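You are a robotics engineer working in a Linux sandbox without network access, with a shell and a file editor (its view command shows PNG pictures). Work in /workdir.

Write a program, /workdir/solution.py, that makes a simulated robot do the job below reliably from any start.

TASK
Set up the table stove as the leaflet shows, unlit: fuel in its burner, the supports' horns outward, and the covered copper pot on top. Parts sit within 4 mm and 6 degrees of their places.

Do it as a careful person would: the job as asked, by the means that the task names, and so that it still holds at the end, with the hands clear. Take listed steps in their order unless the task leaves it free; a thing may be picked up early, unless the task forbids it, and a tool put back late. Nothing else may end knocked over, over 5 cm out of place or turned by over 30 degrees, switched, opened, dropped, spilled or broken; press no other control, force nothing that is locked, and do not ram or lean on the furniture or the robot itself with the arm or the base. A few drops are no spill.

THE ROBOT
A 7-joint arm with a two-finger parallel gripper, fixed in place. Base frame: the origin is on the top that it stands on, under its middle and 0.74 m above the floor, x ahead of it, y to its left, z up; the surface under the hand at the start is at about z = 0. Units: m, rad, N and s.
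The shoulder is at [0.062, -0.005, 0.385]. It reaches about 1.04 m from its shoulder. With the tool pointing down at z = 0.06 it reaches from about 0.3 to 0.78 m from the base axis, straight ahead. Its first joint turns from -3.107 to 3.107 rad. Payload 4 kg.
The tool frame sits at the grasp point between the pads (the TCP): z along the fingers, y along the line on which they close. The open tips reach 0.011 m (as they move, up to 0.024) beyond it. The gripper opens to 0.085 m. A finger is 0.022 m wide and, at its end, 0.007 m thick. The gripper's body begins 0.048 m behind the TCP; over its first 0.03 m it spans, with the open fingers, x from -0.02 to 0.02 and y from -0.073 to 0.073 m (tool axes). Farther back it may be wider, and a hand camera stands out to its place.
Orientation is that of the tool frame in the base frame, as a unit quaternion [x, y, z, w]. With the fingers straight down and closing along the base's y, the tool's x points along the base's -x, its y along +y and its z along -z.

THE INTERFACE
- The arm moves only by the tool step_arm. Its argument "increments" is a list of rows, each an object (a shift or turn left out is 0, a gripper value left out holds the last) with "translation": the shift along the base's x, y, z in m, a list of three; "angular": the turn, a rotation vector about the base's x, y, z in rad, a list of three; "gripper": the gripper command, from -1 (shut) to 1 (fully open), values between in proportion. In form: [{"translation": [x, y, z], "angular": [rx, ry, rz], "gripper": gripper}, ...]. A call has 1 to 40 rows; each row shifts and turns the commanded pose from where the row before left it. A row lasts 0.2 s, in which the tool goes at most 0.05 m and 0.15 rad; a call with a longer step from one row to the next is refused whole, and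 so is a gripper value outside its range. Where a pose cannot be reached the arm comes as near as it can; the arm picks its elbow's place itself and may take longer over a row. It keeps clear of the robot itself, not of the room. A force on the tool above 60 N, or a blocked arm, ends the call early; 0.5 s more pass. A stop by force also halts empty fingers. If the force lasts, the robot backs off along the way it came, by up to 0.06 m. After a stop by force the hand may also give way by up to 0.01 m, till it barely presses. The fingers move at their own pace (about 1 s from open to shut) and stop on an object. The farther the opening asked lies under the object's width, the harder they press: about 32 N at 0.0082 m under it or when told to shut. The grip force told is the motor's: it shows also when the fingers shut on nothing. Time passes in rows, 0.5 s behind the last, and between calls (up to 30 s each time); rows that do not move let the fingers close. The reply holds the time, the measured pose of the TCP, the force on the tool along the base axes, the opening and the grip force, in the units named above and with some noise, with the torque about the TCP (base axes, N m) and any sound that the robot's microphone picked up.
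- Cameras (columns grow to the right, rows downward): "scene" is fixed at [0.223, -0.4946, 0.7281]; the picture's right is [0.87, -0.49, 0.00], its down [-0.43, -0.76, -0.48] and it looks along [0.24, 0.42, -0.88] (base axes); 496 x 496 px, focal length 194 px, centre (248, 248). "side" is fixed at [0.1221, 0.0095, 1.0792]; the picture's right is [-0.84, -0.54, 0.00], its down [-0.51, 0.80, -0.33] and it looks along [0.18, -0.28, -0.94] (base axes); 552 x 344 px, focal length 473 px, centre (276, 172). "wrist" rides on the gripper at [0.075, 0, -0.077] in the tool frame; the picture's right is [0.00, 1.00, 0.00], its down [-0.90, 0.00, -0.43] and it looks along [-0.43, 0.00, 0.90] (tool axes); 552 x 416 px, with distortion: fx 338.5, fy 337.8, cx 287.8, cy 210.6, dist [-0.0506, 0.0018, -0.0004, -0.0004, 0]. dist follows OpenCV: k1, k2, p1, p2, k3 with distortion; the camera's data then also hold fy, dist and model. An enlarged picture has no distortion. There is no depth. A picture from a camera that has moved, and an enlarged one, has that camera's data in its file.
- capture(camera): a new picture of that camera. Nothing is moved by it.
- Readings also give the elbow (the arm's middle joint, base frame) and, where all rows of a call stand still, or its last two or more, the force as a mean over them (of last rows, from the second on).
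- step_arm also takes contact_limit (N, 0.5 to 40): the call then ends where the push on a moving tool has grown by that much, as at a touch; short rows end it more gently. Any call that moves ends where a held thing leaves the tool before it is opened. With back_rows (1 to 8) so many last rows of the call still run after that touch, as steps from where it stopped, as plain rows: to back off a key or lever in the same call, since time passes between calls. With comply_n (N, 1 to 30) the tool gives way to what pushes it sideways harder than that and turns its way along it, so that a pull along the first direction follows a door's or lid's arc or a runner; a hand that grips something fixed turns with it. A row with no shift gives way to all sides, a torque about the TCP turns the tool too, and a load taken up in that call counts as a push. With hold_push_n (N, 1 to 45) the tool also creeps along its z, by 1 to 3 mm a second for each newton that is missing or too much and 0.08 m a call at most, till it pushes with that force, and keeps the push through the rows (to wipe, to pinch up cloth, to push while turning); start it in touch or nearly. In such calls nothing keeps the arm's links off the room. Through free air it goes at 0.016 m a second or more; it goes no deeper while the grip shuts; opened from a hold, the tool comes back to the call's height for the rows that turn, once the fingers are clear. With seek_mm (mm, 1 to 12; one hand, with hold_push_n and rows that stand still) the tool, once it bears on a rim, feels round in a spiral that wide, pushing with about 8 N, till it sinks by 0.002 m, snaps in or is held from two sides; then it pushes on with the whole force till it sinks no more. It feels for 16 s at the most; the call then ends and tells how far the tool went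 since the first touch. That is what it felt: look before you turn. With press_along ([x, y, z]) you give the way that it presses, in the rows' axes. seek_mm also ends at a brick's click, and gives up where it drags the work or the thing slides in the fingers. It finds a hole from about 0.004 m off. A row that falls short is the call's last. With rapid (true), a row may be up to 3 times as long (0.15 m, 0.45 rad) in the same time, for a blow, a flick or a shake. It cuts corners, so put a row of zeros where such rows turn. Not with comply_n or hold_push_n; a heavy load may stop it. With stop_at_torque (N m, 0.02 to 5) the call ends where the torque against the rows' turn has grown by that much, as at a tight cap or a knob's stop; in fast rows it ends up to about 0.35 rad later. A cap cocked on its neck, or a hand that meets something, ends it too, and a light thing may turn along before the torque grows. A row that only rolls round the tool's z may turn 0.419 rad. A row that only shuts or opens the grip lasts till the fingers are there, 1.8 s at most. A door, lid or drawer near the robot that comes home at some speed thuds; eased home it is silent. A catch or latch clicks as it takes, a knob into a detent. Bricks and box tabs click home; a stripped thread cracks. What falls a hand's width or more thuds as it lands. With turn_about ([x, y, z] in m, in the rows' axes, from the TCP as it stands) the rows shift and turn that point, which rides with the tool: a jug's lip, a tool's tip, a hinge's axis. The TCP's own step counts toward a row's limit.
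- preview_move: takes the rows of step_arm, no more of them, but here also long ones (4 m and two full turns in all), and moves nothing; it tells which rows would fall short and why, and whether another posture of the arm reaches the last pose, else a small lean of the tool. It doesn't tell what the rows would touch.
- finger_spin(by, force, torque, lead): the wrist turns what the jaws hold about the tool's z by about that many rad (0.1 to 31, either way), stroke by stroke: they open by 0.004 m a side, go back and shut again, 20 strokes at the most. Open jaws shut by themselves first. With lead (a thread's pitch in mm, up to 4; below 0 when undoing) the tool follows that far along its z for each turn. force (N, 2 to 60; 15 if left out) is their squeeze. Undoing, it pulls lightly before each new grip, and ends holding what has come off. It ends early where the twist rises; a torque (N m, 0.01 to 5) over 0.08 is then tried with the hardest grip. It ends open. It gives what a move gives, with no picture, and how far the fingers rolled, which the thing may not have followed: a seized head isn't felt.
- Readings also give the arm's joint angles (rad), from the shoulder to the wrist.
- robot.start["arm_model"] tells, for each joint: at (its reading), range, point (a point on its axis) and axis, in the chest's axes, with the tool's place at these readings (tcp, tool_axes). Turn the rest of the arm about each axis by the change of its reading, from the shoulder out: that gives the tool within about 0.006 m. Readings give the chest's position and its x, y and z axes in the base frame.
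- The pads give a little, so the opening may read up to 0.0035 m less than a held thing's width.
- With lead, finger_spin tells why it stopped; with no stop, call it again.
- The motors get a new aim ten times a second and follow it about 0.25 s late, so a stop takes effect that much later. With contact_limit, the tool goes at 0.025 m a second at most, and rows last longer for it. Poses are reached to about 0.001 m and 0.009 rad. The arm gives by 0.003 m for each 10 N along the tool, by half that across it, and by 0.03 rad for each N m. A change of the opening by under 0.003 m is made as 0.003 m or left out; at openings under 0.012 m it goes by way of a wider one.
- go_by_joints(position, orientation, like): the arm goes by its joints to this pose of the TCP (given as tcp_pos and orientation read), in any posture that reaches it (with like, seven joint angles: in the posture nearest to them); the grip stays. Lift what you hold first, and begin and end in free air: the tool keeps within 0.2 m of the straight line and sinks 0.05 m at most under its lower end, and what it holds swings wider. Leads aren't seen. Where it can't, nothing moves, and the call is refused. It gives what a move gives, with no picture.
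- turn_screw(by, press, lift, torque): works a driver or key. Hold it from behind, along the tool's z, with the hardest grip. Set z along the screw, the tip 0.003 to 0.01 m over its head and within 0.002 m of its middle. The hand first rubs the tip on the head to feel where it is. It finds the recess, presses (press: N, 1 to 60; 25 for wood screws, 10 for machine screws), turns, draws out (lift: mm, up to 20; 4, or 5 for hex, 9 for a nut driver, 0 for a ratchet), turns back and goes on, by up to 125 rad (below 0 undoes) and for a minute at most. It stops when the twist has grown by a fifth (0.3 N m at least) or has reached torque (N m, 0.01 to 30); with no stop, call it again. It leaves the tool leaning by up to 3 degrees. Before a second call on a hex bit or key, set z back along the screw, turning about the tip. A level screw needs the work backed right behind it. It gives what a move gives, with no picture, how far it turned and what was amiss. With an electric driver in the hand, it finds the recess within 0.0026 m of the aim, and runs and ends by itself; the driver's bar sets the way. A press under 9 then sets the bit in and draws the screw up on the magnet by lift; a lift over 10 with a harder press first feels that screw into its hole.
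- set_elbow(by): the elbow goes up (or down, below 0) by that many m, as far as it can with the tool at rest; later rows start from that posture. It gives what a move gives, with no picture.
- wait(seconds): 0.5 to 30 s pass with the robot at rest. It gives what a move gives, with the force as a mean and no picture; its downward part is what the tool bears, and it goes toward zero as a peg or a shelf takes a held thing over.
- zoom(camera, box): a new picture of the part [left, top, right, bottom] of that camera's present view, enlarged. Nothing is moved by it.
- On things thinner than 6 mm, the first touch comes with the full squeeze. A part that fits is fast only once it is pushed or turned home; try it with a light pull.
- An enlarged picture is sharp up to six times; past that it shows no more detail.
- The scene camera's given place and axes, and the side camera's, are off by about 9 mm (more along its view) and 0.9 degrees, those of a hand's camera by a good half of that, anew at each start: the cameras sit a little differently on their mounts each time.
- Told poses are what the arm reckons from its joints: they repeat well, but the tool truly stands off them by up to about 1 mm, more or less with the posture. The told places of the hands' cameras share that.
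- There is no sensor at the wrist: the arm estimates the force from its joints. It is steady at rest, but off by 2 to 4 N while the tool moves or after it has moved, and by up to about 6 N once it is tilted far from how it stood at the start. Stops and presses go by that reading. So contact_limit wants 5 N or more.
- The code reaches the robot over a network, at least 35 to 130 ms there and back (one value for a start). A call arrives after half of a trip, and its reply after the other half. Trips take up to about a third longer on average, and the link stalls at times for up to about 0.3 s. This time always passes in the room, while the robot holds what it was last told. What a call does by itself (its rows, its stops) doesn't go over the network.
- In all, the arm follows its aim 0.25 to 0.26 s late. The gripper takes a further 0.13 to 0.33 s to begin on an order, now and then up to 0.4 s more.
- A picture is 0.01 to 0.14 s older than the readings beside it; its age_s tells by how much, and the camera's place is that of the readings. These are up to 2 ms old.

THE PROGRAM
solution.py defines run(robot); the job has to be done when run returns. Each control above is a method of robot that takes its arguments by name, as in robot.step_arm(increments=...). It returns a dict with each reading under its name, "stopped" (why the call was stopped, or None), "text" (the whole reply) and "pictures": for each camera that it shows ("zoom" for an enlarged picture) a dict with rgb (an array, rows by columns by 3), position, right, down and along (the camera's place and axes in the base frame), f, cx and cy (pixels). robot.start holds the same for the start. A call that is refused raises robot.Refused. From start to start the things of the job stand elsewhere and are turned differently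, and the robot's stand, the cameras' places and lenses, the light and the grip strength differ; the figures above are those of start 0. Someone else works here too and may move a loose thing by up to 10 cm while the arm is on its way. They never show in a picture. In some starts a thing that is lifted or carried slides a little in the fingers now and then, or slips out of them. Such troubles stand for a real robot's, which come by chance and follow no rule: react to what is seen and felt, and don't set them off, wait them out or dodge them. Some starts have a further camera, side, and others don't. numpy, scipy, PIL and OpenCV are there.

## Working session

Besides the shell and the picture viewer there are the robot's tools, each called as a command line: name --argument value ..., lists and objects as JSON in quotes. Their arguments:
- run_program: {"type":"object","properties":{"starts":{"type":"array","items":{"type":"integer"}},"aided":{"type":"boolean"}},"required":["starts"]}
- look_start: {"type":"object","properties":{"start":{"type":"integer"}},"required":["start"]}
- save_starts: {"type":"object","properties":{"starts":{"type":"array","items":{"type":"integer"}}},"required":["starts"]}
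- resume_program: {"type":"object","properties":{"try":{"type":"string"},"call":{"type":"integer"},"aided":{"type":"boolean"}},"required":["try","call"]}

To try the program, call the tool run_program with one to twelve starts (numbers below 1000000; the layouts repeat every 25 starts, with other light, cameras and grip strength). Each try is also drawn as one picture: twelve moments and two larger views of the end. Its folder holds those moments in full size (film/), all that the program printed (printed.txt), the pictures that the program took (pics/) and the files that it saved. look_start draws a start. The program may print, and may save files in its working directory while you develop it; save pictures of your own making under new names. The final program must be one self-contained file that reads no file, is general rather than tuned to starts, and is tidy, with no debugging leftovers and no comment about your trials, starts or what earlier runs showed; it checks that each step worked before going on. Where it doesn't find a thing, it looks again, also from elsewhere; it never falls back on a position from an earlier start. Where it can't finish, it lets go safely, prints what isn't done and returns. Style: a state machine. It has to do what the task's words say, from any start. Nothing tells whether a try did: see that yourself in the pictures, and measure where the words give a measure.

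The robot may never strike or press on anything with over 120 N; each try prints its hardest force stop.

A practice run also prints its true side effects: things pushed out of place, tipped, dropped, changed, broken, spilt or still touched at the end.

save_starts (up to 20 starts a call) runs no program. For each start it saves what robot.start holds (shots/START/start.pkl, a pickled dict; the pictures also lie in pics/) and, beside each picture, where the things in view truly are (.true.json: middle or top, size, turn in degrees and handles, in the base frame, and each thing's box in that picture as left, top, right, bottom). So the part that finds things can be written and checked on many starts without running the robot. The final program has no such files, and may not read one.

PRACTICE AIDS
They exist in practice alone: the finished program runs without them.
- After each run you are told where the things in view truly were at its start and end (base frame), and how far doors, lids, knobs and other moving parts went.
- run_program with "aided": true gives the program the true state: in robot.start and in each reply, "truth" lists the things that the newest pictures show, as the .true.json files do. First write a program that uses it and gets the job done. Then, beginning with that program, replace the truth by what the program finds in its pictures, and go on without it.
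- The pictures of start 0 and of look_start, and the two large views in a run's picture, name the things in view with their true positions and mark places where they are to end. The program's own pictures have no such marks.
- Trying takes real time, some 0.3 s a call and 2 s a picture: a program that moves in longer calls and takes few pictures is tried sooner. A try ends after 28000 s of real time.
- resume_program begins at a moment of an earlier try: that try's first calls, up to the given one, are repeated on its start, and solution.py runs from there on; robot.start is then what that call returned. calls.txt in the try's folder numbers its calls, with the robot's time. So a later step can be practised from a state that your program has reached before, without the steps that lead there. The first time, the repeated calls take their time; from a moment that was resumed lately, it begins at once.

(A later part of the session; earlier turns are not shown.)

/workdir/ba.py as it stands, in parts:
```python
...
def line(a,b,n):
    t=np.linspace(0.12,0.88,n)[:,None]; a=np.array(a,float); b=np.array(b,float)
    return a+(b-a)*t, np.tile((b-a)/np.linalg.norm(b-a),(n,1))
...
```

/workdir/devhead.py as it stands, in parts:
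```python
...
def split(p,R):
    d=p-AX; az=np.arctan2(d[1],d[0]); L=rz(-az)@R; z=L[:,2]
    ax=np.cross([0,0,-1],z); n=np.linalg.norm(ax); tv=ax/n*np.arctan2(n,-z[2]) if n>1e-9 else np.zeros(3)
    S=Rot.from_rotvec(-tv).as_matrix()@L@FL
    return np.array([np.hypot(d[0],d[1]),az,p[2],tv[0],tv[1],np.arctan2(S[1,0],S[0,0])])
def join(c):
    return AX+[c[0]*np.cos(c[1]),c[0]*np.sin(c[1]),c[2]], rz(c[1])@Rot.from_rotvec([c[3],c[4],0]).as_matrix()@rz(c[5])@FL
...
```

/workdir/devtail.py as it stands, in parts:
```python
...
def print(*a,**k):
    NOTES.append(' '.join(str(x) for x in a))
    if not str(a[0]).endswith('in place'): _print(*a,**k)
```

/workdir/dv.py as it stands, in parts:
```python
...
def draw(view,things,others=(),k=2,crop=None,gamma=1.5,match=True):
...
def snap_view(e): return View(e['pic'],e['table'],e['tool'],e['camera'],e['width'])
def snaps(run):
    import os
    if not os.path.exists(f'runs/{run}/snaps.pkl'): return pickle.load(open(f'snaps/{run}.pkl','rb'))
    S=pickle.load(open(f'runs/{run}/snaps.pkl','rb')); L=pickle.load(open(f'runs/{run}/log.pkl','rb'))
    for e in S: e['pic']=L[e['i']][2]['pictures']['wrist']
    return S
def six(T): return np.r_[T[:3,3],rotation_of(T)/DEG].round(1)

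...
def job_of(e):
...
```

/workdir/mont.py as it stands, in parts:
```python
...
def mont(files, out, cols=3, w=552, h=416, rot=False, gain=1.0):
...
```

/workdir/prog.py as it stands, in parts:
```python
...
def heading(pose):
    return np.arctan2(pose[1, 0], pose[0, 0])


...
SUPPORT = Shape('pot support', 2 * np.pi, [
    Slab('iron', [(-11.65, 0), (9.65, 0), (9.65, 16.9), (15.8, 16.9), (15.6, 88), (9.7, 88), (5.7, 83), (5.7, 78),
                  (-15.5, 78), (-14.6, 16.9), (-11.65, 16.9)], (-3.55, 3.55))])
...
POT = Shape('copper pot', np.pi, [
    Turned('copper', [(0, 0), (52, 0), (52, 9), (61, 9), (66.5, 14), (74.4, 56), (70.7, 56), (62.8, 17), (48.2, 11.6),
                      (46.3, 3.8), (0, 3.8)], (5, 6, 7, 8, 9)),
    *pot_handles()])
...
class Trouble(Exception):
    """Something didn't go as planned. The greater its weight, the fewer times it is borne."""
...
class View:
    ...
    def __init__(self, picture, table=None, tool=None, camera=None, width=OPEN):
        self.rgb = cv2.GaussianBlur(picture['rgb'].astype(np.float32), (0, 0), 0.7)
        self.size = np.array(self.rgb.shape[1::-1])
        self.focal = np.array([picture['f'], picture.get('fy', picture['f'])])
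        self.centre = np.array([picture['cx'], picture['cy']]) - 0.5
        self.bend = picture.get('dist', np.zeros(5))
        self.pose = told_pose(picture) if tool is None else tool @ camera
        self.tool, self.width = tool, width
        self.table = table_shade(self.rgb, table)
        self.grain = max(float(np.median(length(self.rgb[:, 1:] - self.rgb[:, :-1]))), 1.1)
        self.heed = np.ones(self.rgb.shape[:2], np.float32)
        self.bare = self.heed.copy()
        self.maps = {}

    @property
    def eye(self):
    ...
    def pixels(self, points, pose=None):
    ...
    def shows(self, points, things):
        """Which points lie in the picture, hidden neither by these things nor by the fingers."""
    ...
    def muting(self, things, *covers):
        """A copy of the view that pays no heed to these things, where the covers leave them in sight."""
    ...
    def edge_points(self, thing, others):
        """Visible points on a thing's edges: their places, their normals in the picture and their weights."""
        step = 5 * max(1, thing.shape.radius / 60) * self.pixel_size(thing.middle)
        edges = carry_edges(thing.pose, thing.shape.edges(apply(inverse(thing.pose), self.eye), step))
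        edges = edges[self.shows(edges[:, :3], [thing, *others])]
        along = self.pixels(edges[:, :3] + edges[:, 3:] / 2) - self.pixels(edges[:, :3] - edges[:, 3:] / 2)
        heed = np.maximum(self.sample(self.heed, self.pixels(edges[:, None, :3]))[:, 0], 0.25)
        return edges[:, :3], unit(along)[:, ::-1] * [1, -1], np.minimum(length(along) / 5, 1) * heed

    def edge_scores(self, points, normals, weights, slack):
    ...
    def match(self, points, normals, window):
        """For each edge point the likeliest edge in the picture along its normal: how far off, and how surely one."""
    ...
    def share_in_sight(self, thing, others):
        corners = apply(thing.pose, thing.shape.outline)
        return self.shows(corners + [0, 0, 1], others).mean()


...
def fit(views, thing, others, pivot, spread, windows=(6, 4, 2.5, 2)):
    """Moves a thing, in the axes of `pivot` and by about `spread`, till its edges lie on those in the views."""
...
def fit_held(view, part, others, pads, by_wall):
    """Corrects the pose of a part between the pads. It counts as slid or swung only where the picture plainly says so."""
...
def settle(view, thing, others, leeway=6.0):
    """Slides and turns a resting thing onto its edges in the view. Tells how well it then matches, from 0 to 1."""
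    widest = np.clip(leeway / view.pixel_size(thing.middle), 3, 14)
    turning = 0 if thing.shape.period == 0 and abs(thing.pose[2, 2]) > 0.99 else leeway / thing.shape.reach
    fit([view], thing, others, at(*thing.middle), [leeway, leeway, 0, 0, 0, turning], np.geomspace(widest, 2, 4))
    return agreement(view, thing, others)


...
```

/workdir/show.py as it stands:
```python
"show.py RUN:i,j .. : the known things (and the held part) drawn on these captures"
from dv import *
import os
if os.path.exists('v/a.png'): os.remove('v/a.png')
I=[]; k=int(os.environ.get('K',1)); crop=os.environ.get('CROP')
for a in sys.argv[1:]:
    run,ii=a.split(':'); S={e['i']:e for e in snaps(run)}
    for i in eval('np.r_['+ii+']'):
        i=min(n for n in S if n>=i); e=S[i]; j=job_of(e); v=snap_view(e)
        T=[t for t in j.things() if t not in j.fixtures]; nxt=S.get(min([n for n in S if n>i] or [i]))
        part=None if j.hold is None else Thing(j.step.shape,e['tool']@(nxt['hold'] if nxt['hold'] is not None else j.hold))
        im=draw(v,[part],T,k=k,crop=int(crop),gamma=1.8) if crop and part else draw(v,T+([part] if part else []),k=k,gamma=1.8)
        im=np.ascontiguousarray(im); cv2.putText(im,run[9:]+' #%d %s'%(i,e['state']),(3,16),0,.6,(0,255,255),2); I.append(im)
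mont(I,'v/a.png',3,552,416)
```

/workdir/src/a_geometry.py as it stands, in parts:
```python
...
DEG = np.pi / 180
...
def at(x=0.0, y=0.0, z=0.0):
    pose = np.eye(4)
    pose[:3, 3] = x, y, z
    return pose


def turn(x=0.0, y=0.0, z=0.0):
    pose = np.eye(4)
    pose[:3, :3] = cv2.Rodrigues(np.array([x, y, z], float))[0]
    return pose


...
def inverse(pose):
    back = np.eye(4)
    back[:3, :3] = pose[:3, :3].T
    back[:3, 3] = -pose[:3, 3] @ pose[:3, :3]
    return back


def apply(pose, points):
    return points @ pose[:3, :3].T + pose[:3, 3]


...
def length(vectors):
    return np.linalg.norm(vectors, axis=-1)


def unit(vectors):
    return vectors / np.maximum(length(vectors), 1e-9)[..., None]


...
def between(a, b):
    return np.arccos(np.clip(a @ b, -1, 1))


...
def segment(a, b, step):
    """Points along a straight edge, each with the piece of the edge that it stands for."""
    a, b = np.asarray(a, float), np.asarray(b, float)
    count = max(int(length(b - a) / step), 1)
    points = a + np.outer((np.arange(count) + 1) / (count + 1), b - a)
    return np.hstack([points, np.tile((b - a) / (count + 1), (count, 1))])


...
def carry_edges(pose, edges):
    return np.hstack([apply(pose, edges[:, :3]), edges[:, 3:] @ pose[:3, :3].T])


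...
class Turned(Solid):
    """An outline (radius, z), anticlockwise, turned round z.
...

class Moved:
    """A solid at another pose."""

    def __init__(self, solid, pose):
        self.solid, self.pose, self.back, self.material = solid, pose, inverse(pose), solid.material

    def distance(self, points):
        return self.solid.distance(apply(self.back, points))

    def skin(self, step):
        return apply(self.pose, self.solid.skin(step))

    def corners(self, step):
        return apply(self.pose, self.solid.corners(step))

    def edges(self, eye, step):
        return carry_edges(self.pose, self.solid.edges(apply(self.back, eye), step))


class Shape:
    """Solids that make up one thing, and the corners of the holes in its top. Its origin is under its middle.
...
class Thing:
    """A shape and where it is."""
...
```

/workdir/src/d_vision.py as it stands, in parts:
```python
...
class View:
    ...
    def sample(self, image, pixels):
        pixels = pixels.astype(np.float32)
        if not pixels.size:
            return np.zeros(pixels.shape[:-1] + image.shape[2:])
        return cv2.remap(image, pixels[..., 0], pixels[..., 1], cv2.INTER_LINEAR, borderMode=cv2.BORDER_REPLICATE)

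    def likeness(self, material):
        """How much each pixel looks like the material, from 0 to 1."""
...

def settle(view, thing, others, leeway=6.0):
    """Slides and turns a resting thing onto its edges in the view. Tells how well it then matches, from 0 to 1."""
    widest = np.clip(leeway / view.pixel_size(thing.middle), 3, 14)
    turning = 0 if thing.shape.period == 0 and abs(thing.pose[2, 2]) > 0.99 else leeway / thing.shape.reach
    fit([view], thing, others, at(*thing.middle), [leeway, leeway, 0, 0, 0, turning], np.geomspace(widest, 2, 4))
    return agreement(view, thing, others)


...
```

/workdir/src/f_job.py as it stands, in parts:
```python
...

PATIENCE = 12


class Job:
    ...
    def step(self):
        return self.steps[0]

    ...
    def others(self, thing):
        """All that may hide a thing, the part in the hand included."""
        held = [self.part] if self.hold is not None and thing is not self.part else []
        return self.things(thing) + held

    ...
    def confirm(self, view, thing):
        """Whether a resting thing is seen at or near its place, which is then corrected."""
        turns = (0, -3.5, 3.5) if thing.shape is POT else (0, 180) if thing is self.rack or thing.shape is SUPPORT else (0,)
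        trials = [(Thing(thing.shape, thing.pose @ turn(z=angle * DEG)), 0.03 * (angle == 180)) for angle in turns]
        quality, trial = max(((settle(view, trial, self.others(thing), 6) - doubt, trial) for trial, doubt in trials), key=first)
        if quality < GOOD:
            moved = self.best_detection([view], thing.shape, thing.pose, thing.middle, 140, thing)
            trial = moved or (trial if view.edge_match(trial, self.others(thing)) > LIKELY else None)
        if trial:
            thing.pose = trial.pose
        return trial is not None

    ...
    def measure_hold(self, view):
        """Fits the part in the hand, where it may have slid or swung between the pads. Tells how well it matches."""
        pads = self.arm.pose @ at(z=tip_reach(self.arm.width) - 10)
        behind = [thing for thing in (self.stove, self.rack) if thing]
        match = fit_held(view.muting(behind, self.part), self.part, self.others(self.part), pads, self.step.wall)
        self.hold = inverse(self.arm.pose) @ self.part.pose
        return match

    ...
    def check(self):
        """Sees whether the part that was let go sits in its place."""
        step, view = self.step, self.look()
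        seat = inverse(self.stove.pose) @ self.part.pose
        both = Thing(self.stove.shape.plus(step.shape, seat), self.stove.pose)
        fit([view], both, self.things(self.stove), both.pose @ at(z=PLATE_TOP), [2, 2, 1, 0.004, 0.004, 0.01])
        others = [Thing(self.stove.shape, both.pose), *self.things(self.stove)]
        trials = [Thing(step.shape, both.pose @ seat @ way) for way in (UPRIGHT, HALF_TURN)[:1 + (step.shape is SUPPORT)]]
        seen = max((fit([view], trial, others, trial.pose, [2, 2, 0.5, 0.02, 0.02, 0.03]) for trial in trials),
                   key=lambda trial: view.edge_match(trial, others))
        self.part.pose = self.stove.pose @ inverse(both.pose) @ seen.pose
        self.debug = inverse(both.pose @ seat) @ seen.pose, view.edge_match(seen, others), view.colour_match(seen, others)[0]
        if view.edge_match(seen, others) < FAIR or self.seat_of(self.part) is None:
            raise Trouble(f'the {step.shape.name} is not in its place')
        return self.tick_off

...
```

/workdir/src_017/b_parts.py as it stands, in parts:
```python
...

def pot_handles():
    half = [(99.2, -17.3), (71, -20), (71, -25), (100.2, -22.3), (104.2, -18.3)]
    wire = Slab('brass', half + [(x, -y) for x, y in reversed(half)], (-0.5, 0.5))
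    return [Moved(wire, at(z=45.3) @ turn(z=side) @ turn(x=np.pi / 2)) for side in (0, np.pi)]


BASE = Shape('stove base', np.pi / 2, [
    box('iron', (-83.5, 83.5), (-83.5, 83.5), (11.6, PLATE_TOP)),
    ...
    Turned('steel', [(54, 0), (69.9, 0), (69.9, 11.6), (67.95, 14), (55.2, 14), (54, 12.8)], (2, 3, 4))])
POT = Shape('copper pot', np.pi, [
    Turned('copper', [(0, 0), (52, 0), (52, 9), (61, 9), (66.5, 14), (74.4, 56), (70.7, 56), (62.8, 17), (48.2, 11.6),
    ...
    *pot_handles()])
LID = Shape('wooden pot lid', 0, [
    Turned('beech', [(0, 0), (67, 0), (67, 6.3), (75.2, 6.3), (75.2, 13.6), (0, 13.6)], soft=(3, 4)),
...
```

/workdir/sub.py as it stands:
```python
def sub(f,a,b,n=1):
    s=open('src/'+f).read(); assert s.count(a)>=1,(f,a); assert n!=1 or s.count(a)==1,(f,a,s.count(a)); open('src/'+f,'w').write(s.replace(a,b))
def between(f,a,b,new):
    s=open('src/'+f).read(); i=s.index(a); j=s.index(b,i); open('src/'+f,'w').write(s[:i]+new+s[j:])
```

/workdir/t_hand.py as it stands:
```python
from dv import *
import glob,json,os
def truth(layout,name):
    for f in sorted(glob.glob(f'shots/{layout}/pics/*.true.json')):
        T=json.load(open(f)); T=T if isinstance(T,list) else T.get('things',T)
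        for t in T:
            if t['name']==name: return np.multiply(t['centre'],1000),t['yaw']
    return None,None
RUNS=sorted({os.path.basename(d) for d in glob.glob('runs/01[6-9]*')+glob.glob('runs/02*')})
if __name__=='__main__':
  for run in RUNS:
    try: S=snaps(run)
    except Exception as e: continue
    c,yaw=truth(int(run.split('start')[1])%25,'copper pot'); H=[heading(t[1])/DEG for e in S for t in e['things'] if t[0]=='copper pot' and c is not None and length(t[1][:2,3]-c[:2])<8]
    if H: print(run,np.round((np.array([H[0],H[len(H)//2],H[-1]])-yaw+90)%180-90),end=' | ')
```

```bash
cd /workdir && python3 - <<'E'
from sub import *
sub('a_geometry.py','''class Moved:''','''class Wire:
    """A round wire, bent along a line of points."""

    def __init__(self, material, line, radius):
        self.material, self.radius = material, radius
        self.pieces = list(zip(line, line[1:]))

    def core(self, step):
        return np.vstack([segment(a, b, step)[:, :3] for a, b in self.pieces])

    def distance(self, points):
        return np.min([length(points - a - np.clip((points - a) @ (b - a) / ((b - a) @ (b - a)), 0, 1)[..., None] * (b - a))
                       for a, b in self.pieces], 0) - self.radius

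    def skin(self, step):
        return self.core(step) + [0, 0, self.radius]

    def corners(self, step):
        return np.vstack([self.core(step) + way * self.radius for way in (*np.eye(3), *-np.eye(3))])

    def edges(self, eye, step):
        sides = [(a, b, unit(np.cross(b - a, eye - a)) * self.radius) for a, b in self.pieces]
        return np.vstack([segment(a + way * side, b + way * side, step) for a, b, side in sides for way in (1, -1)])


class Moved:''')
E
./build.sh; cat > t_hand2.py <<'E'
from t_hand import *
BODY=Shape('body',0,[POT.solids[0]])
D=[]
for run in RUNS:
    try: S=snaps(run)
    except Exception as e: continue
    c,yaw=truth(int(run.split('start')[1])%25,'copper pot'); n=0
    if c is None: continue
    first_pot=None
    for e in S:
        if e['step']=='wooden pot lid' or (e['step']=='copper pot' and e['hold'] is not None): break
        P=[t for t in e['things'] if t[0]=='copper pot' and length(t[1][:2,3]-c[:2])<5]
        if not P or not any(t[0]=='leaflet' for t in e['things']): continue
        v=snap_view(e); j=job_of(e); b=Thing(BODY,at(*P[0][1][:3,3])@turn(z=yaw*DEG)); o=j.others(j.loose[POT])
        if v.share_in_sight(b,o)<.55: continue
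        if n>=7 and e['step']!='copper pot': continue
        if settle(v,b,o,3)<.65: continue
        n+=1; D.append(dict(run=run,e=e,pose=b.pose))
pickle.dump(D,open('snaps/pots.pkl','wb')); print(len(D))
E
python3 t_hand2.py; cat > t_hand3.py <<'E'
from dv import *
from scipy.optimize import least_squares
BODY=Shape('body',0,[POT.solids[0]]); D=pickle.load(open('snaps/pots.pkl','rb'))[::2]
def make(p):
    r0,w0,z0,r1,w1,z1,rad=p
    half=np.array([(r0,w0,z0),(r1,w1,z1)]); line=np.vstack([half,half[::-1]*[1,-1,1]])
    return [Wire('brass',line*[s,1,1],rad) for s in (1,-1)]
def pts(p,eye):
    out=[]
    for w in make(p):
        for a,b in w.pieces:
            side=unit(np.cross(b-a,eye-a))*w.radius
            for way in (1,-1): out+=[np.r_[a+(b-a)*t+way*side,b-a] for t in np.linspace(.2,.8,5)]
    return np.array(out)
p=np.array([70,22.5,45.3,101,20,45.3,3.2]); V=[(snap_view(d['e']),d['pose'],job_of(d['e'])) for d in D]
for win in (7,5,3,3):
    C=[]
    for v,pose,j in V:
        eye=apply(inverse(pose),v.eye); E=carry_edges(pose,pts(p,eye)); m=v.shows(E[:,:3],[Thing(BODY,pose),*j.others(j.loose[POT])])
        if m.sum()<5: continue
        E=E[m]; N=unit(v.pixels(E[:,:3]+E[:,3:]*.02)-v.pixels(E[:,:3]))[:,::-1]*[1,-1]; a,c=v.match(E[:,:3],N,win)
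        C.append((v,pose,eye,m,N,v.pixels(E[:,:3])+a[:,None]*N,c))
    f=lambda p:np.concatenate([((v.pixels(apply(pose,pts(p,eye)[m,:3]))-G)*N).sum(1)*c for v,pose,eye,m,N,G,c in C]+[[(p[0]-70)*100]])
    r=least_squares(f,p,loss='cauchy',f_scale=win/3,max_nfev=8); p=r.x; print(p,np.median(abs(r.fun)))
S=Shape('p',np.pi,[POT.solids[0],*make(p)])
mont([draw(v,[Thing(S,pose)],j.others(j.loose[POT]),k=2,crop=15) for v,pose,j in V[::len(V)//12][:12]],'v/a.png',4,400,400)
E
rm -f v/a.png; python3 t_hand3.py
```

```text
164
[70.   22.56 44.03 99.51 19.64 47.47  2.5 ] 0.9055555065895982
[70.   22.49 43.07 99.   19.66 48.28  2.48] 0.7218409331447964
[70.   22.53 42.51 98.88 19.61 48.51  2.57] 0.6288106529778124
[70.   22.51 42.38 98.82 19.59 48.68  2.63] 0.6124474063331102
```

View /workdir/v/a.png

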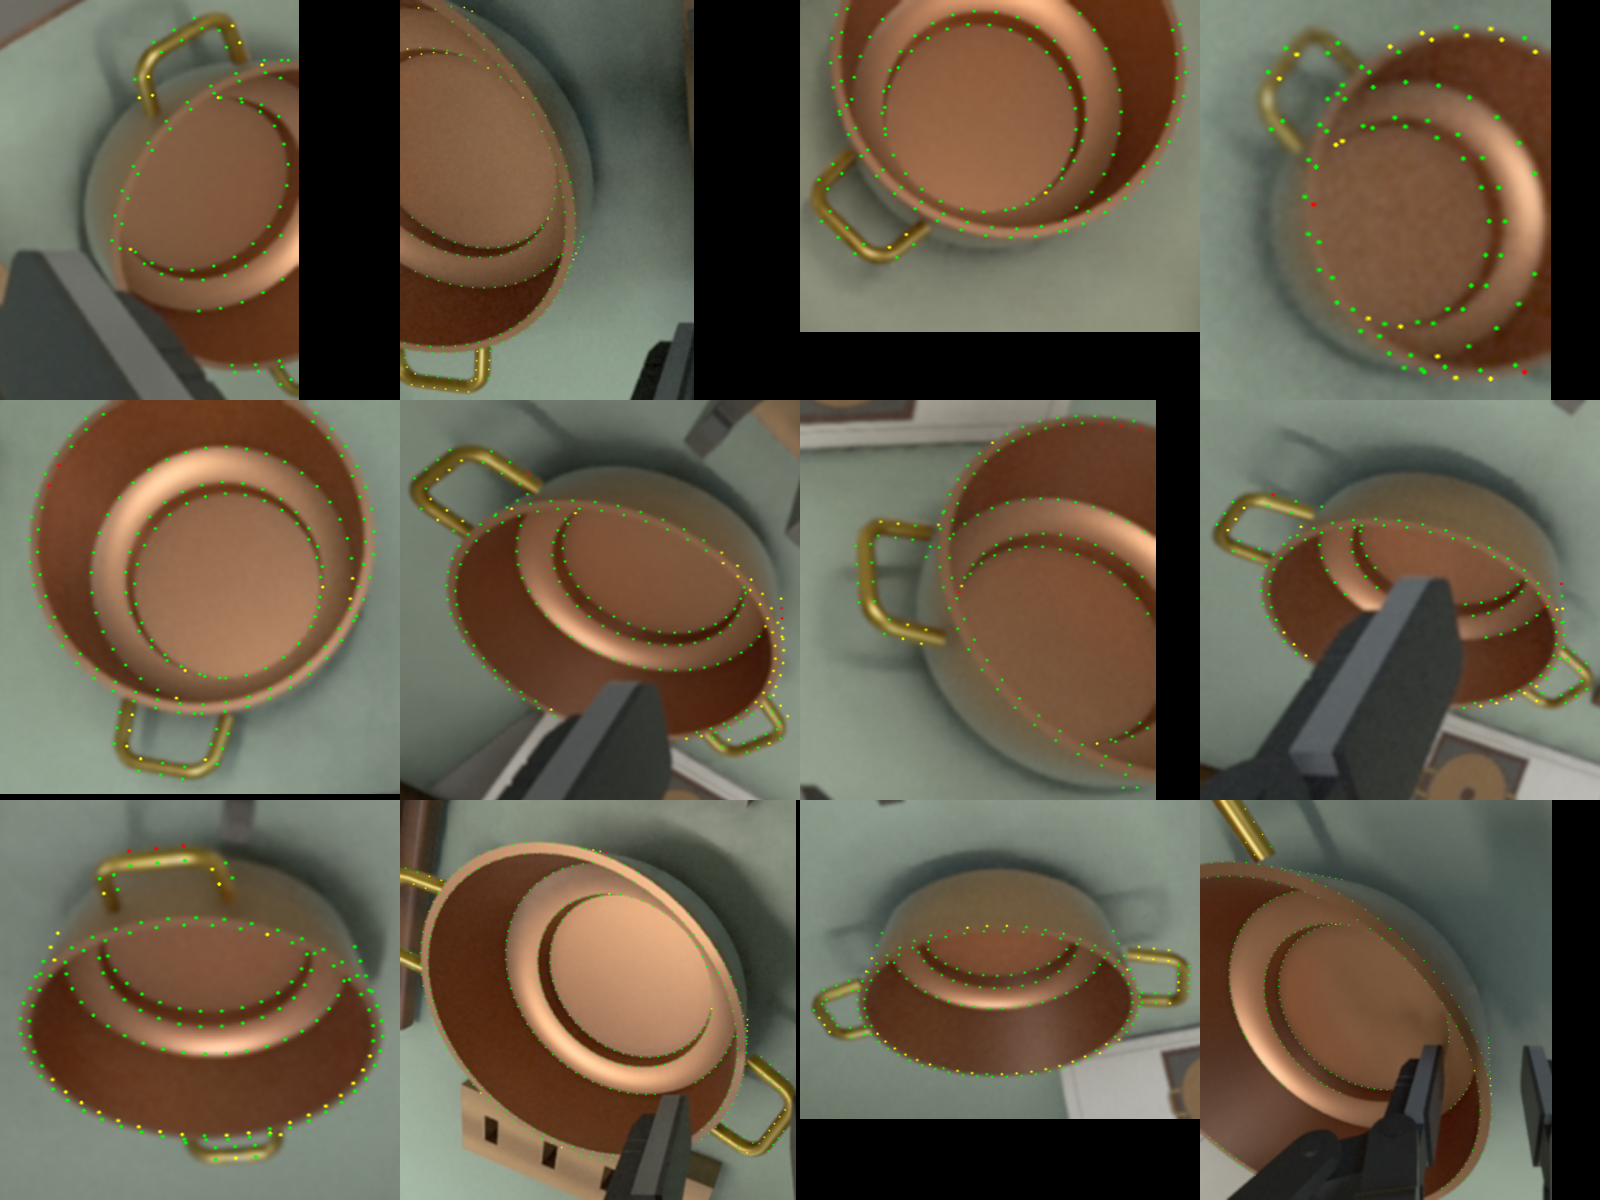

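```bash
cd /workdir && python3 - <<'E'
from sub import *
between('b_parts.py' if 'def pot_handles' in open('src/b_parts.py').read() else 'a_geometry.py','def pot_handles():','BASE = Shape(','''def pot_handles():
    half = np.array([(70, 22.5, 42.4), (95.5, 20, 48), (99.2, 16, 48.8)])
    return [Wire('brass', np.vstack([half, half[::-1] * [1, -1, 1]]) * [side, 1, 1], 2.9) for side in (1, -1)]


''')
sub('d_vision.py','''def settle(view, thing, others, leeway=6.0):''','''def find_handles(view, pot, others):
    """Turns the pot about its axis to where the view shows its handles. Tells whether it does show them."""
    body, *handles = POT.solids
    core = np.vstack([handle.core(4) for handle in handles])
    poses = [pot.pose @ turn(z=angle * DEG) for angle in range(-90, 90)]
    points = np.array([apply(pose, core) for pose in poses])
    shown = view.shows(points.reshape(-1, 3), [Thing(POT_BODY, pot.pose), *others]).reshape(points.shape[:2])
    brass = view.sample(view.likeness('brass'), view.pixels(points))
    scores = ((brass - 0.5 * brass[shown].mean() - 0.25) * shown).mean(1) if shown.any() else np.zeros(len(poses))
    scores = sum(np.roll(scores, k) for k in (-2, -1, -1, 0, 0, 0, 1, 1, 2)) / 9
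    find_handles.log = scores
    if scores.max() > 0.08:
        pot.pose = poses[scores.argmax()]
    return scores.max() > 0.08


def settle(view, thing, others, leeway=6.0):''')
sub('d_vision.py',"    body, *handles = POT.solids\n    core = np.vstack([handle.core(4) for handle in handles])","    core = np.vstack([handle.core(4) for handle in POT.solids[1:]])")
f='b_parts.py'
between(f,"POT = Shape('copper pot'","LID = Shape(","""POT_BODY = Shape('pot body', 0, [
    Turned('copper', [(0, 0), (52, 0), (52, 9), (61, 9), (66.5, 14), (74.4, 56), (70.7, 56), (62.8, 17), (48.2, 11.6),
                      (46.3, 3.8), (0, 3.8)], (5, 6, 7, 8, 9))])
POT = Shape('copper pot', np.pi, POT_BODY.solids + pot_handles())
""")
E
./build.sh; cat > t_hand4.py <<'E'
from dv import *
D=pickle.load(open('snaps/pots.pkl','rb')); R=[]; t0=time.time()
for d in D:
    v=snap_view(d['e']); j=job_of(d['e']); p=Thing(POT,d['pose']); find_handles(v,p,j.others(j.loose[POT])); s=find_handles.log; k=s.argmax()
    far=np.abs((np.arange(180)-90+90)%180-90)>10
    R.append((s.max(),k-90,s[far].max(),d['e']['i'],d['e']['step']=='copper pot'))
R=np.array(R); print((time.time()-t0)/len(D))
for lo,hi in ((-1,.04),(.04,.08),(.08,.12),(.12,.2),(.2,1)):
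    m=(R[:,0]>lo)&(R[:,0]<=hi); print(lo,hi,m.sum(),'err',np.sort(R[m,1])[[0,1,2,-3,-2,-1]] if m.sum()>3 else R[m,1],'std',R[m,1].std().round(2),'false max',R[m,2].max(initial=0).round(2))
print('pot picks',np.sort(R[R[:,4]>0,0]))
E
python3 t_hand4.py
```

```text
0.1739984038399487
-1 0.04 2 err [-1. -7.] std 3.0 false max 0.0
0.04 0.08 7 err [-1. -1.  0.  0.  0.  1.] std 0.64 false max 0.02
0.08 0.12 4 err [0. 0. 0. 0. 0. 1.] std 0.43 false max 0.02
0.12 0.2 20 err [-1. -1.  0.  1.  1.  1.] std 0.54 false max 0.02
0.2 1 131 err [-1. -1. -1.  1.  1.  1.] std 0.62 false max 0.11
pot picks [0.04 0.04 0.04 0.05 0.06 0.07 0.12 0.17 0.18 0.22 0.22 0.25 0.25 0.27 0.32 0.45]
```

```bash
cd /workdir && python3 - <<'E'
from sub import *
sub('d_vision.py','''    turning = 0 if thing.shape.period == 0 and abs(thing.pose[2, 2]) > 0.99 else leeway / thing.shape.reach
    fit([view], thing, others, at(*thing.middle), [leeway, leeway, 0, 0, 0, turning], np.geomspace(widest, 2, 4))
''','''    is_round = thing.shape is POT or thing.shape.period == 0 and abs(thing.pose[2, 2]) > 0.99
    turning = 0 if is_round else leeway / thing.shape.reach
    fit([view], thing, others, at(*thing.middle), [leeway, leeway, 0, 0, 0, turning], np.geomspace(widest, 2, 4))
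    if thing.shape is POT:
        find_handles(view, thing, others)
''')
sub('f_job.py','turns = (0, -3.5, 3.5) if thing.shape is POT else (0, 180) if thing is self.rack or thing.shape is SUPPORT else (0,)','turns = (0, 180) if thing is self.rack or thing.shape is SUPPORT else (0,)')
sub('f_job.py','''        self.part.pose = self.stove.pose @ inverse(both.pose) @ seen.pose
''','''        if step.shape is POT and not find_handles(view, seen, others):
            raise Trouble("the pot's handles are not to be seen")
        self.part.pose = self.stove.pose @ inverse(both.pose) @ seen.pose
''')
E
./build.sh; cat > t_check.py <<'E'
from t_hand import *
import prog
for run in RUNS:
    try: S=snaps(run)
    except Exception as e: continue
    for e in S:
        if e['state']=='check' and e['step']=='copper pot':
            j=job_of(e); j.part=Thing(POT,e['part']); j.look=lambda:snap_view(e); j.hold=None
            try: j.check(); r='ok'
            except Trouble as t: r=str(t)
            print(run,r,round(find_handles.log.max(),2),six(inverse(j.stove.pose)@j.part.pose)[:3],round(heading(inverse(j.stove.pose)@j.part.pose)/DEG,1))
E
python3 t_check.py; ls snaps/*.pkl | head -30
```

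```text
017_start227 ok 0.28 [ -0.   -0.4 100.8] 90.4
017_start231 ok 0.27 [  0.   -0.1 101.2] 88.8
017_start233 ok 0.19 [  0.1  -0.2 100.9] 91.5
018_start226 ok 0.31 [  0.1   0.2 101.1] -89.7
018_start229 the copper pot is not in its place 0.12 [ -0.3  -0.1 100.4] 160.8
018_start237 ok 0.22 [  0.5  -0.  100.7] 90.6
018_start242 ok 0.23 [  0.4  -0.4 100.8] 91.1
018_start244 the copper pot is not in its place 0.44 [ -0.7  -1.  101.1] 174.7
snaps/013_start14.pkl
snaps/013_start22.pkl
snaps/013_start4.pkl
snaps/013_start5.pkl
snaps/013_start6.pkl
snaps/014_start101.pkl
snaps/014_start103.pkl
snaps/014_start107.pkl
snaps/014_start108.pkl
snaps/014_start109.pkl
snaps/014_start11.pkl
snaps/014_start110.pkl
snaps/014_start112.pkl
snaps/014_start113.pkl
snaps/014_start115.pkl
snaps/014_start116.pkl
snaps/014_start14.pkl
snaps/015_start0.pkl
snaps/015_start103.pkl
snaps/015_start107.pkl
snaps/015_start109.pkl
snaps/015_start11.pkl
snaps/015_start17.pkl
snaps/015_start18.pkl
snaps/015_start19.pkl
snaps/015_start20.pkl
snaps/015_start21.pkl
snaps/015_start23.pkl
snaps/015_start24.pkl
snaps/016_start201.pkl
```

```bash
cd /workdir && python3 show.py 018_start229:390,392,400 018_start240:147,153,299 018_start248:122,126,132
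```

```text
(no output)
```

View /workdir/v/a.png

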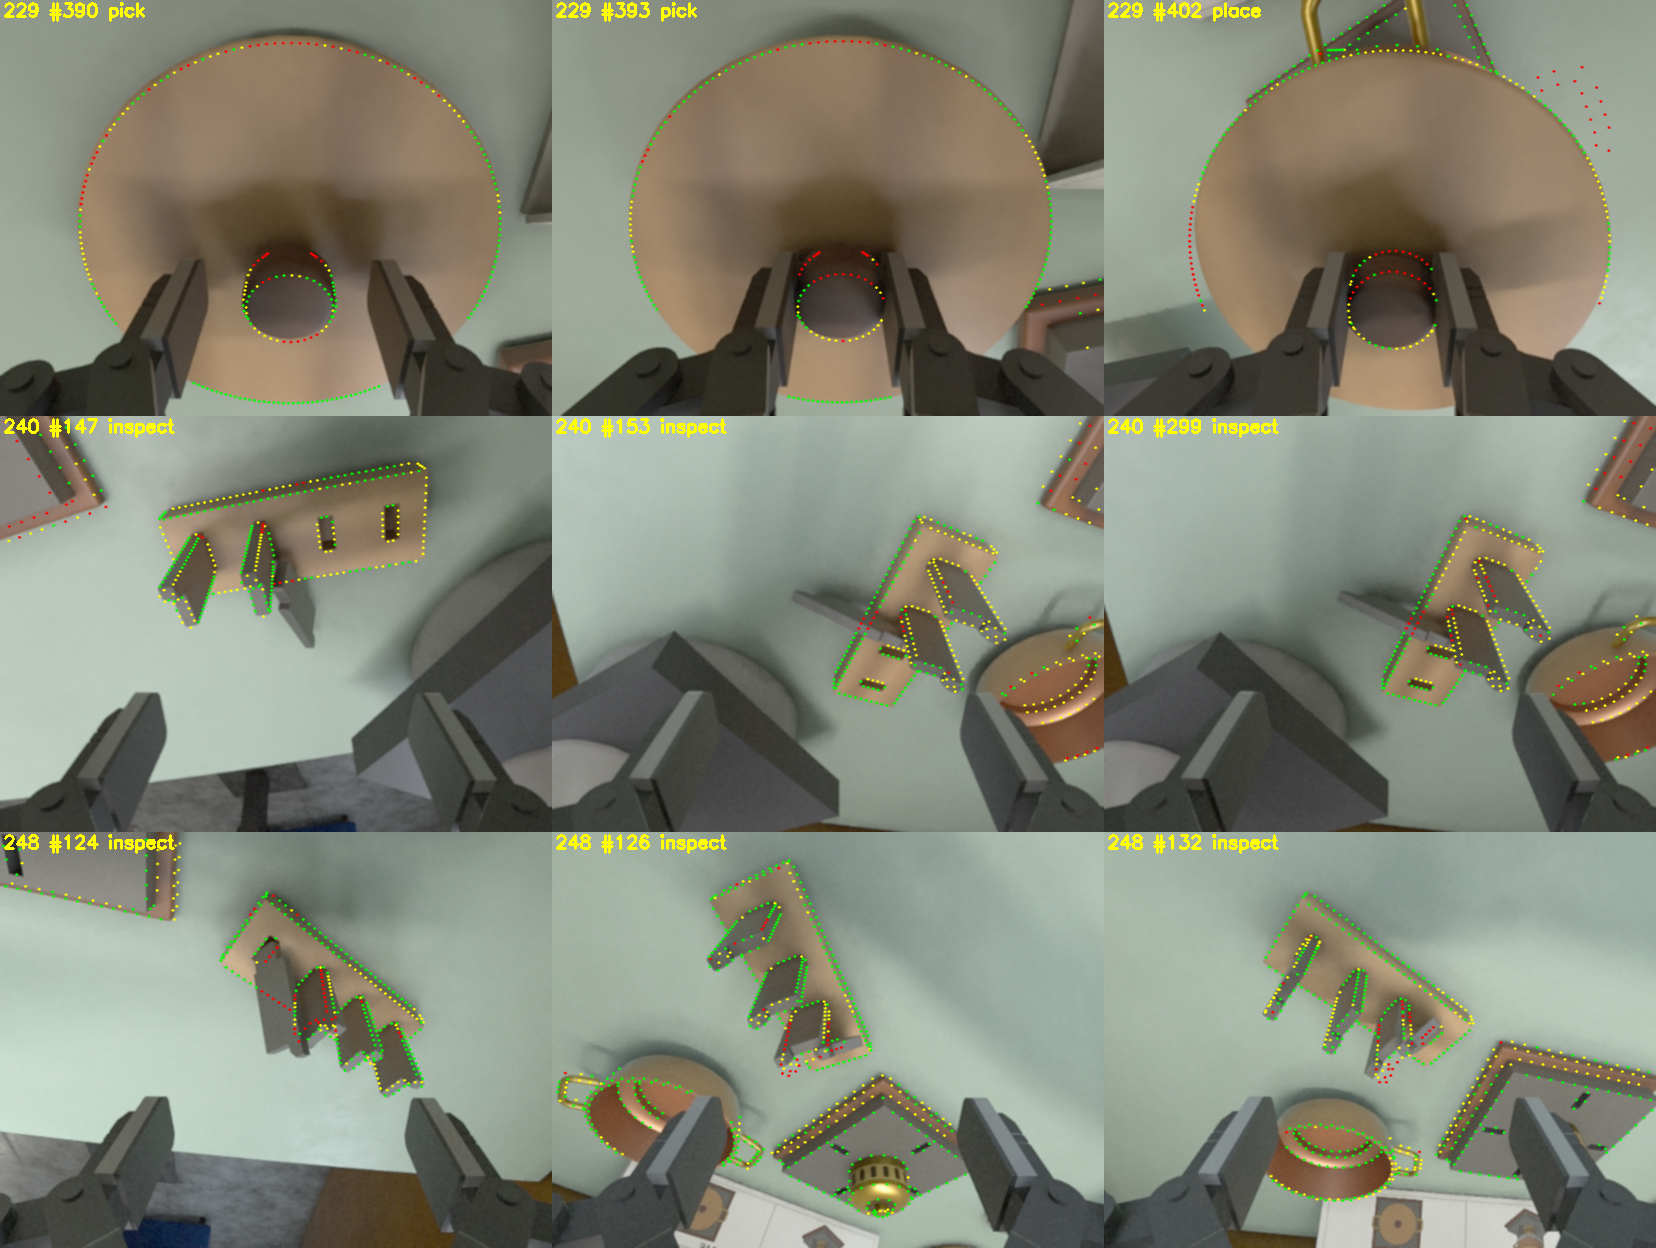

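```bash
cd /workdir && sed -n '/#147 found/,/#245/p' runs/018_start244/notes.txt | grep -v "stove\|touch\|REFUSED" | head -14 | cut -c1-110;  sed -n '/#256 found/,/#352/p' runs/018_start244/notes.txt | grep -v "stove\|touch" | head -8 | cut -c1-110; sed -n '/#383 found/,$p' runs/018_start229/notes.txt | head -12 | cut -c1-110; CROP=40 K=2 python3 show.py 018_start244:152,157,172,262,265,272 018_start226:140,146,155
```

```text
#147 found ['0.67 280 -477 49 up 1.00 0.00 0.00']
#157 hold [0.0, -0.1, 0.0, 0.4, -0.0, -0.2] q 0.83 w 8.0 kept 0.75 slid 0.83
#157 picked pot support 0.85 [-0.2, -0.0, -0.2, 0.0, 0.0, -0.0]
#174 hold [-0.0, -0.3, -0.1, -1.0, -0.0, 0.5] q 0.62 w 8.0 kept 0.60 slid 0.62
#176 hold [-0.0, -0.0, 0.0, -0.1, 0.0, -0.2] q 0.59 w 8.0 kept 0.55 slid 0.59
#178 at [0.2, 0.3, 18.7, 0.1, -0.1, -0.4]
#179 at [0.1, 0.2, 15.0, 0.1, 0.1, -0.1]
#180 at [0.1, -0.1, 15.0, -0.1, 0.5, -0.0]
place: the pot support stops 15 mm short
#183 hold [-0.0, 0.0, -0.0, -0.1, -0.0, -0.0] q 0.68 w 8.0 kept 0.61 slid 0.68
#185 hold [-0.1, 0.0, -0.0, 0.0, 0.0, -0.1] q 0.57 w 8.0 kept 0.57 slid 0.57
#187 at [0.3, 0.3, 19.8, 0.1, 0.0, 0.1]
#188 at [0.2, 0.4, 15.2, 0.2, 0.0, 0.2]
#189 at [0.7, 0.6, 15.2, 0.1, 0.0, 0.1]
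#256 found ['0.78 225 -540 15 up 1.00 0.00 0.00']
#266 hold [5.1, -0.1, -2.9, -0.2, 3.4, 0.5] q 0.73 w 8.0 kept 0.62 slid 0.73
#266 picked pot support 0.66 [0.1, 0.1, 0.3, 0.1, 0.0, -0.1]
#271 hold [-0.0, -0.0, -0.1, -0.1, 0.0, 0.0] q 0.72 w 8.0 kept 0.67 slid 0.72
#273 hold [0.0, 0.0, -0.0, 0.2, 0.0, -0.0] q 0.64 w 8.0 kept 0.64 slid 0.64
#276 at [-0.1, -0.1, 18.0, 0.1, 0.1, -0.2]
#277 at [0.4, -0.2, 13.8, 0.1, 0.1, -0.2]
#278 at [1.4, -1.1, 14.0, -0.1, -0.0, -0.3]
#383 found ['0.81 161 460 17 up 0.00 0.00 1.00']
#393 hold [0.1, 0.5, -0.2, 0.1, -0.0, -0.0] q 0.66 w 30.1 kept 0.64 slid 0.66
#393 picked wooden pot lid 0.65 [0.3, -0.1, 0.0, 0.0, -0.0, 0.0]
#397 hold [0.5, 0.1, 0.1, -1.9, 0.0, -0.1] q 0.60 w 29.5 kept 0.45 slid 0.60
hook see_stove ValueError('matmul: Input operand 1 does not have enough dimensions (has 0, gufunc core with si
place: the stove is not where it was
#402 hold [-0.3, 0.2, -3.1, -0.4, -8.6, -0.0] q 0.44 w 29.5 kept 0.11 slid 0.44
place: the wooden pot lid has shifted in the fingers
#405 hold [0.1, -0.4, 0.3, -0.7, -1.8, -0.2] q 0.55 w 29.5 kept 0.43 slid 0.55
   stove [-0.0, 0.3, -0.0, 0.0, 0.0, 0.0] q 0.37
#407 hold [0.0, -0.0, -0.0, -0.0, 0.0, -0.0] q 0.52 w 29.5 kept 0.52 slid 0.51
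hook see_stove ValueError('matmul: Input operand 1 does not have enough dimensions (has 0, gufunc core with si
```

View /workdir/v/a.png

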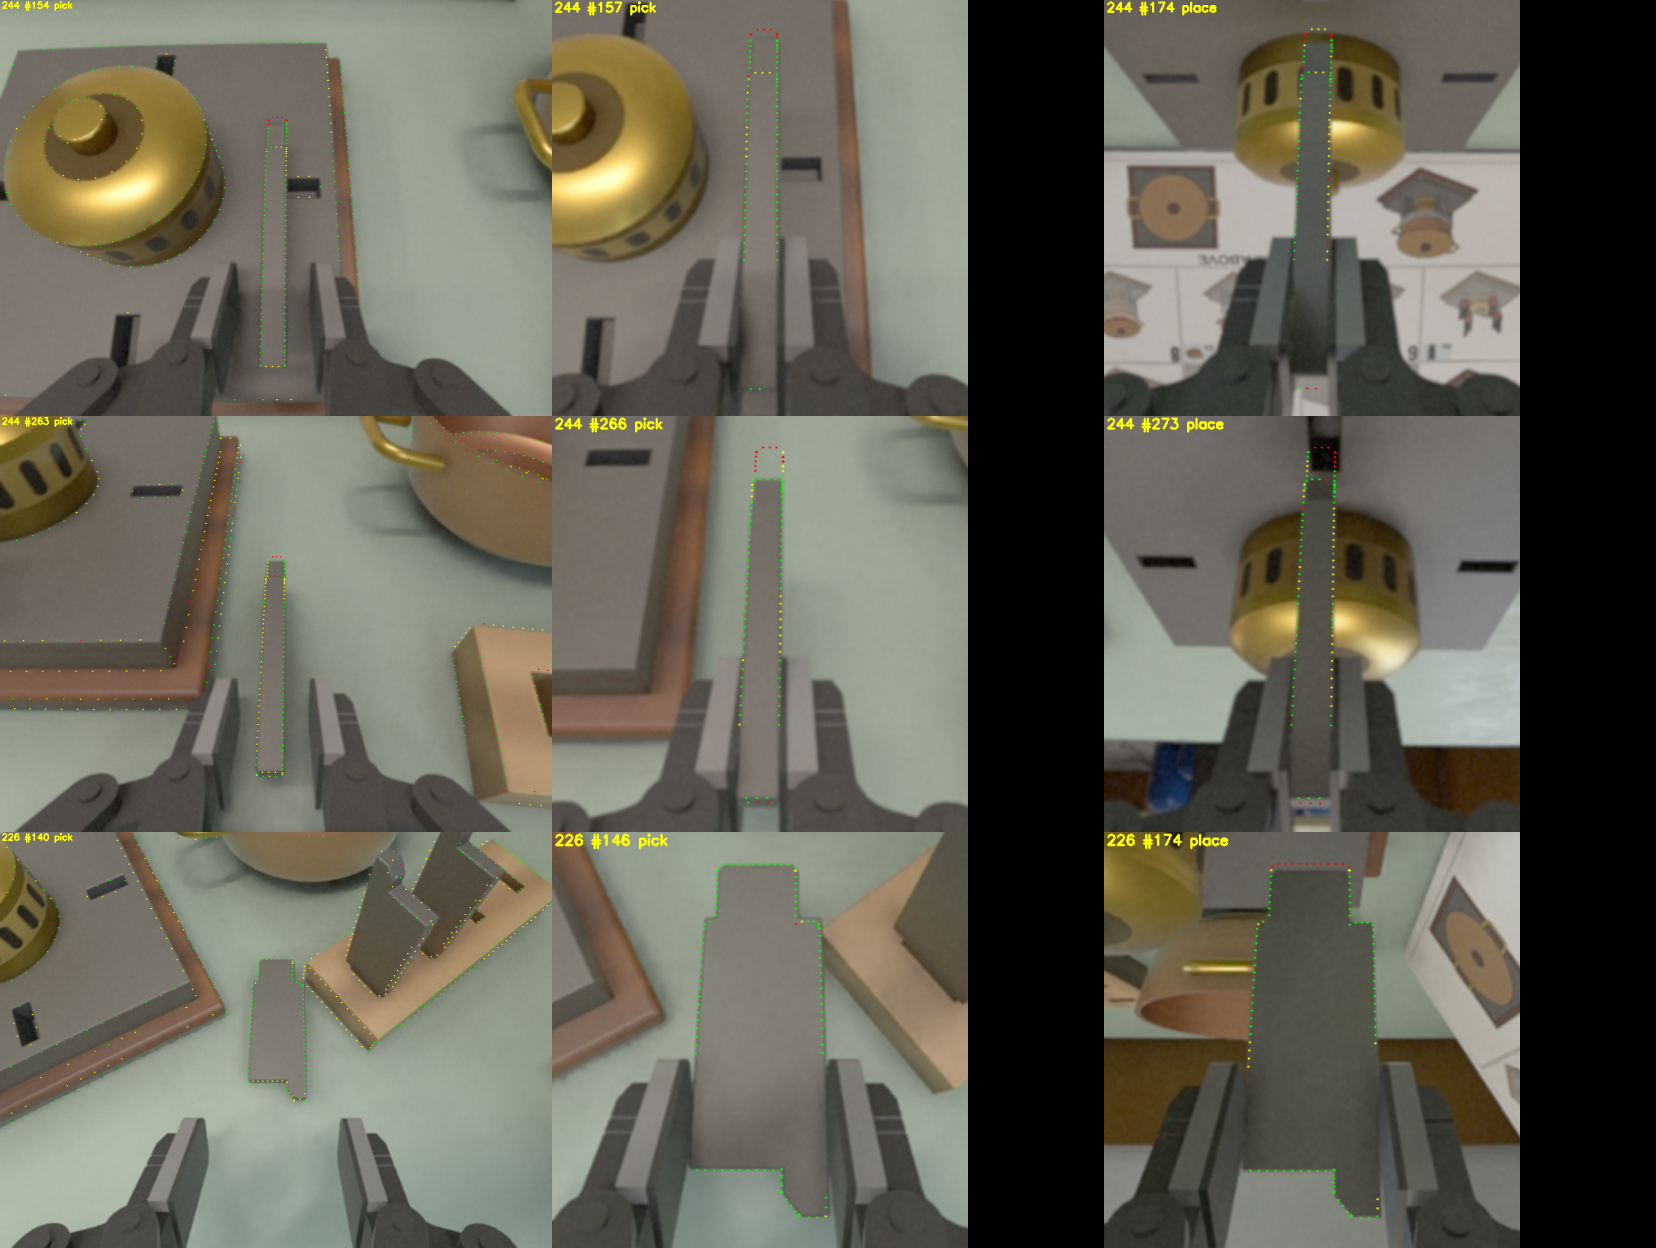

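```bash
cd /workdir && python3 - <<'E'
from sub import *
sub('d_vision.py','''        self.bare = self.heed.copy()
        self.maps = {}
''','''        self.bare = self.heed.copy()
        self.stress = 0  # how much more an edge counts that runs across the picture
        self.maps = {}
''')
sub('d_vision.py','''        return edges[:, :3], unit(along)[:, ::-1] * [1, -1], np.minimum(length(along) / 5, 1) * heed
''','''        weights = np.minimum(length(along) / 5, 1) * heed * (1 + self.stress * unit(along)[:, 0] ** 2)
        return edges[:, :3], unit(along)[:, ::-1] * [1, -1], weights
''')
sub('f_job.py','''        behind = [thing for thing in (self.stove, self.rack) if thing]
        match = fit_held(view.muting(behind, self.part), self.part, self.others(self.part), pads, self.step.wall)
''','''        view = view.muting([thing for thing in (self.stove, self.rack) if thing], self.part)
        view.stress = STRESS * (self.part.shape is SUPPORT)
        match = fit_held(view, self.part, self.others(self.part), pads, self.step.wall)
''')
sub('f_job.py','PATIENCE = 12\n','PATIENCE = 12\nSTRESS = 3\n')
E
./build.sh; cat > t_stress.py <<'E'
from t_hand import *
import prog
def one(run):
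    S=snaps(run); out=[]
    for k,e in enumerate(S):
        if e['step']=='pot support' and e['hold'] is not None and e['state']=='pick':
            chain=[e]+[x for x in S[k+1:k+3] if x['hold'] is not None and x['state']=='place']
            if len(chain)<3: continue
            res=[]
            for st in (0,3,6):
                prog.STRESS=st; hold=e['hold']
                for x in chain:
                    j=job_of(x); j.hold=hold; j.part=Thing(SUPPORT,x['tool']@hold); q=j.measure_hold(snap_view(x)); hold=j.hold
                res.append((hold,q))
            T=chain[-1]['tool']; side=unit(np.cross(T[:3,1],[0,0,1])); d=[(T@h-T@res[0][0])[:3,3] for h,q in res]
            out.append('%d:%s'%(e['i'],'/'.join('%.2f'%q+('' if length(x)<.4 else '(%.1f,%.1f)'%(x@side,x[2])) for x,(h,q) in zip(d,res))))
    return run+' '+' '.join(out)
if __name__=='__main__':
    from multiprocessing import Pool
    for r in Pool(2).imap(one,sys.argv[1:]): print(r,flush=True)
E
OMP_NUM_THREADS=1 timeout 560 python3 t_stress.py 018_start226 018_start244 018_start229 018_start235 018_start237 018_start242 017_start227 017_start231 017_start233 017_start235
```

```text
018_start226 98:0.86/0.89/0.90 146:0.77/0.79(3.6,0.3)/0.84(3.8,0.2) 232:0.84/0.86/0.87 278:0.84/0.85(1.0,0.2)/0.85
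018_start244 157:0.59/0.67(2.7,0.9)/0.68(7.4,0.5) 266:0.64/0.64(1.7,2.4)/0.76(-1.6,6.1) 361:0.83/0.86/0.87 384:0.68/0.71(-0.3,0.6)/0.71(-0.4,0.6) 482:0.88/0.89(0.8,0.1)/0.90(0.8,0.1)
018_start229 118:0.73/0.69(1.1,0.1)/0.68(1.1,0.1) 187:0.75/0.70(4.9,-0.1)/0.73(4.8,-0.1) 247:0.85/0.88/0.89 294:0.79/0.83/0.85
018_start235 110:0.73/0.73/0.73 201:0.79/0.84(0.2,0.0)/0.87(0.2,-0.0)
018_start237 122:0.79/0.76/0.75 170:0.85/0.89/0.90 195:0.84/0.88/0.89 218:0.72/0.75/0.78
018_start242 133:0.79/0.81/0.75(-0.0,0.0) 156:0.73/0.80/0.83 222:0.71/0.79/0.81(0.2,-0.4) 262:0.77/0.80(-0.1,-0.5)/0.80
017_start227 95:0.67/0.64/0.63 117:0.69/0.71(0.1,0.0)/0.71(0.2,0.0) 164:0.86/0.89/0.90 304:0.75/0.75/0.76
017_start231 170:0.90/0.90(0.3,-0.4)/0.92(0.3,-0.4) 194:0.76/0.75/0.75 217:0.78/0.78/0.78 306:0.87/0.87(1.4,-1.5)/0.89(1.4,-1.5)
017_start233 131:0.80/0.85(0.3,0.7)/0.89(-0.0,-0.9) 157:0.71/0.69/0.68 181:0.68/0.65/0.64 262:0.84/0.84/0.84
017_start235 97:0.85/0.89/0.90 180:0.74/0.87/0.85 278:0.70/0.81(-2.1,2.2)/0.83(-1.9,2.3)
```

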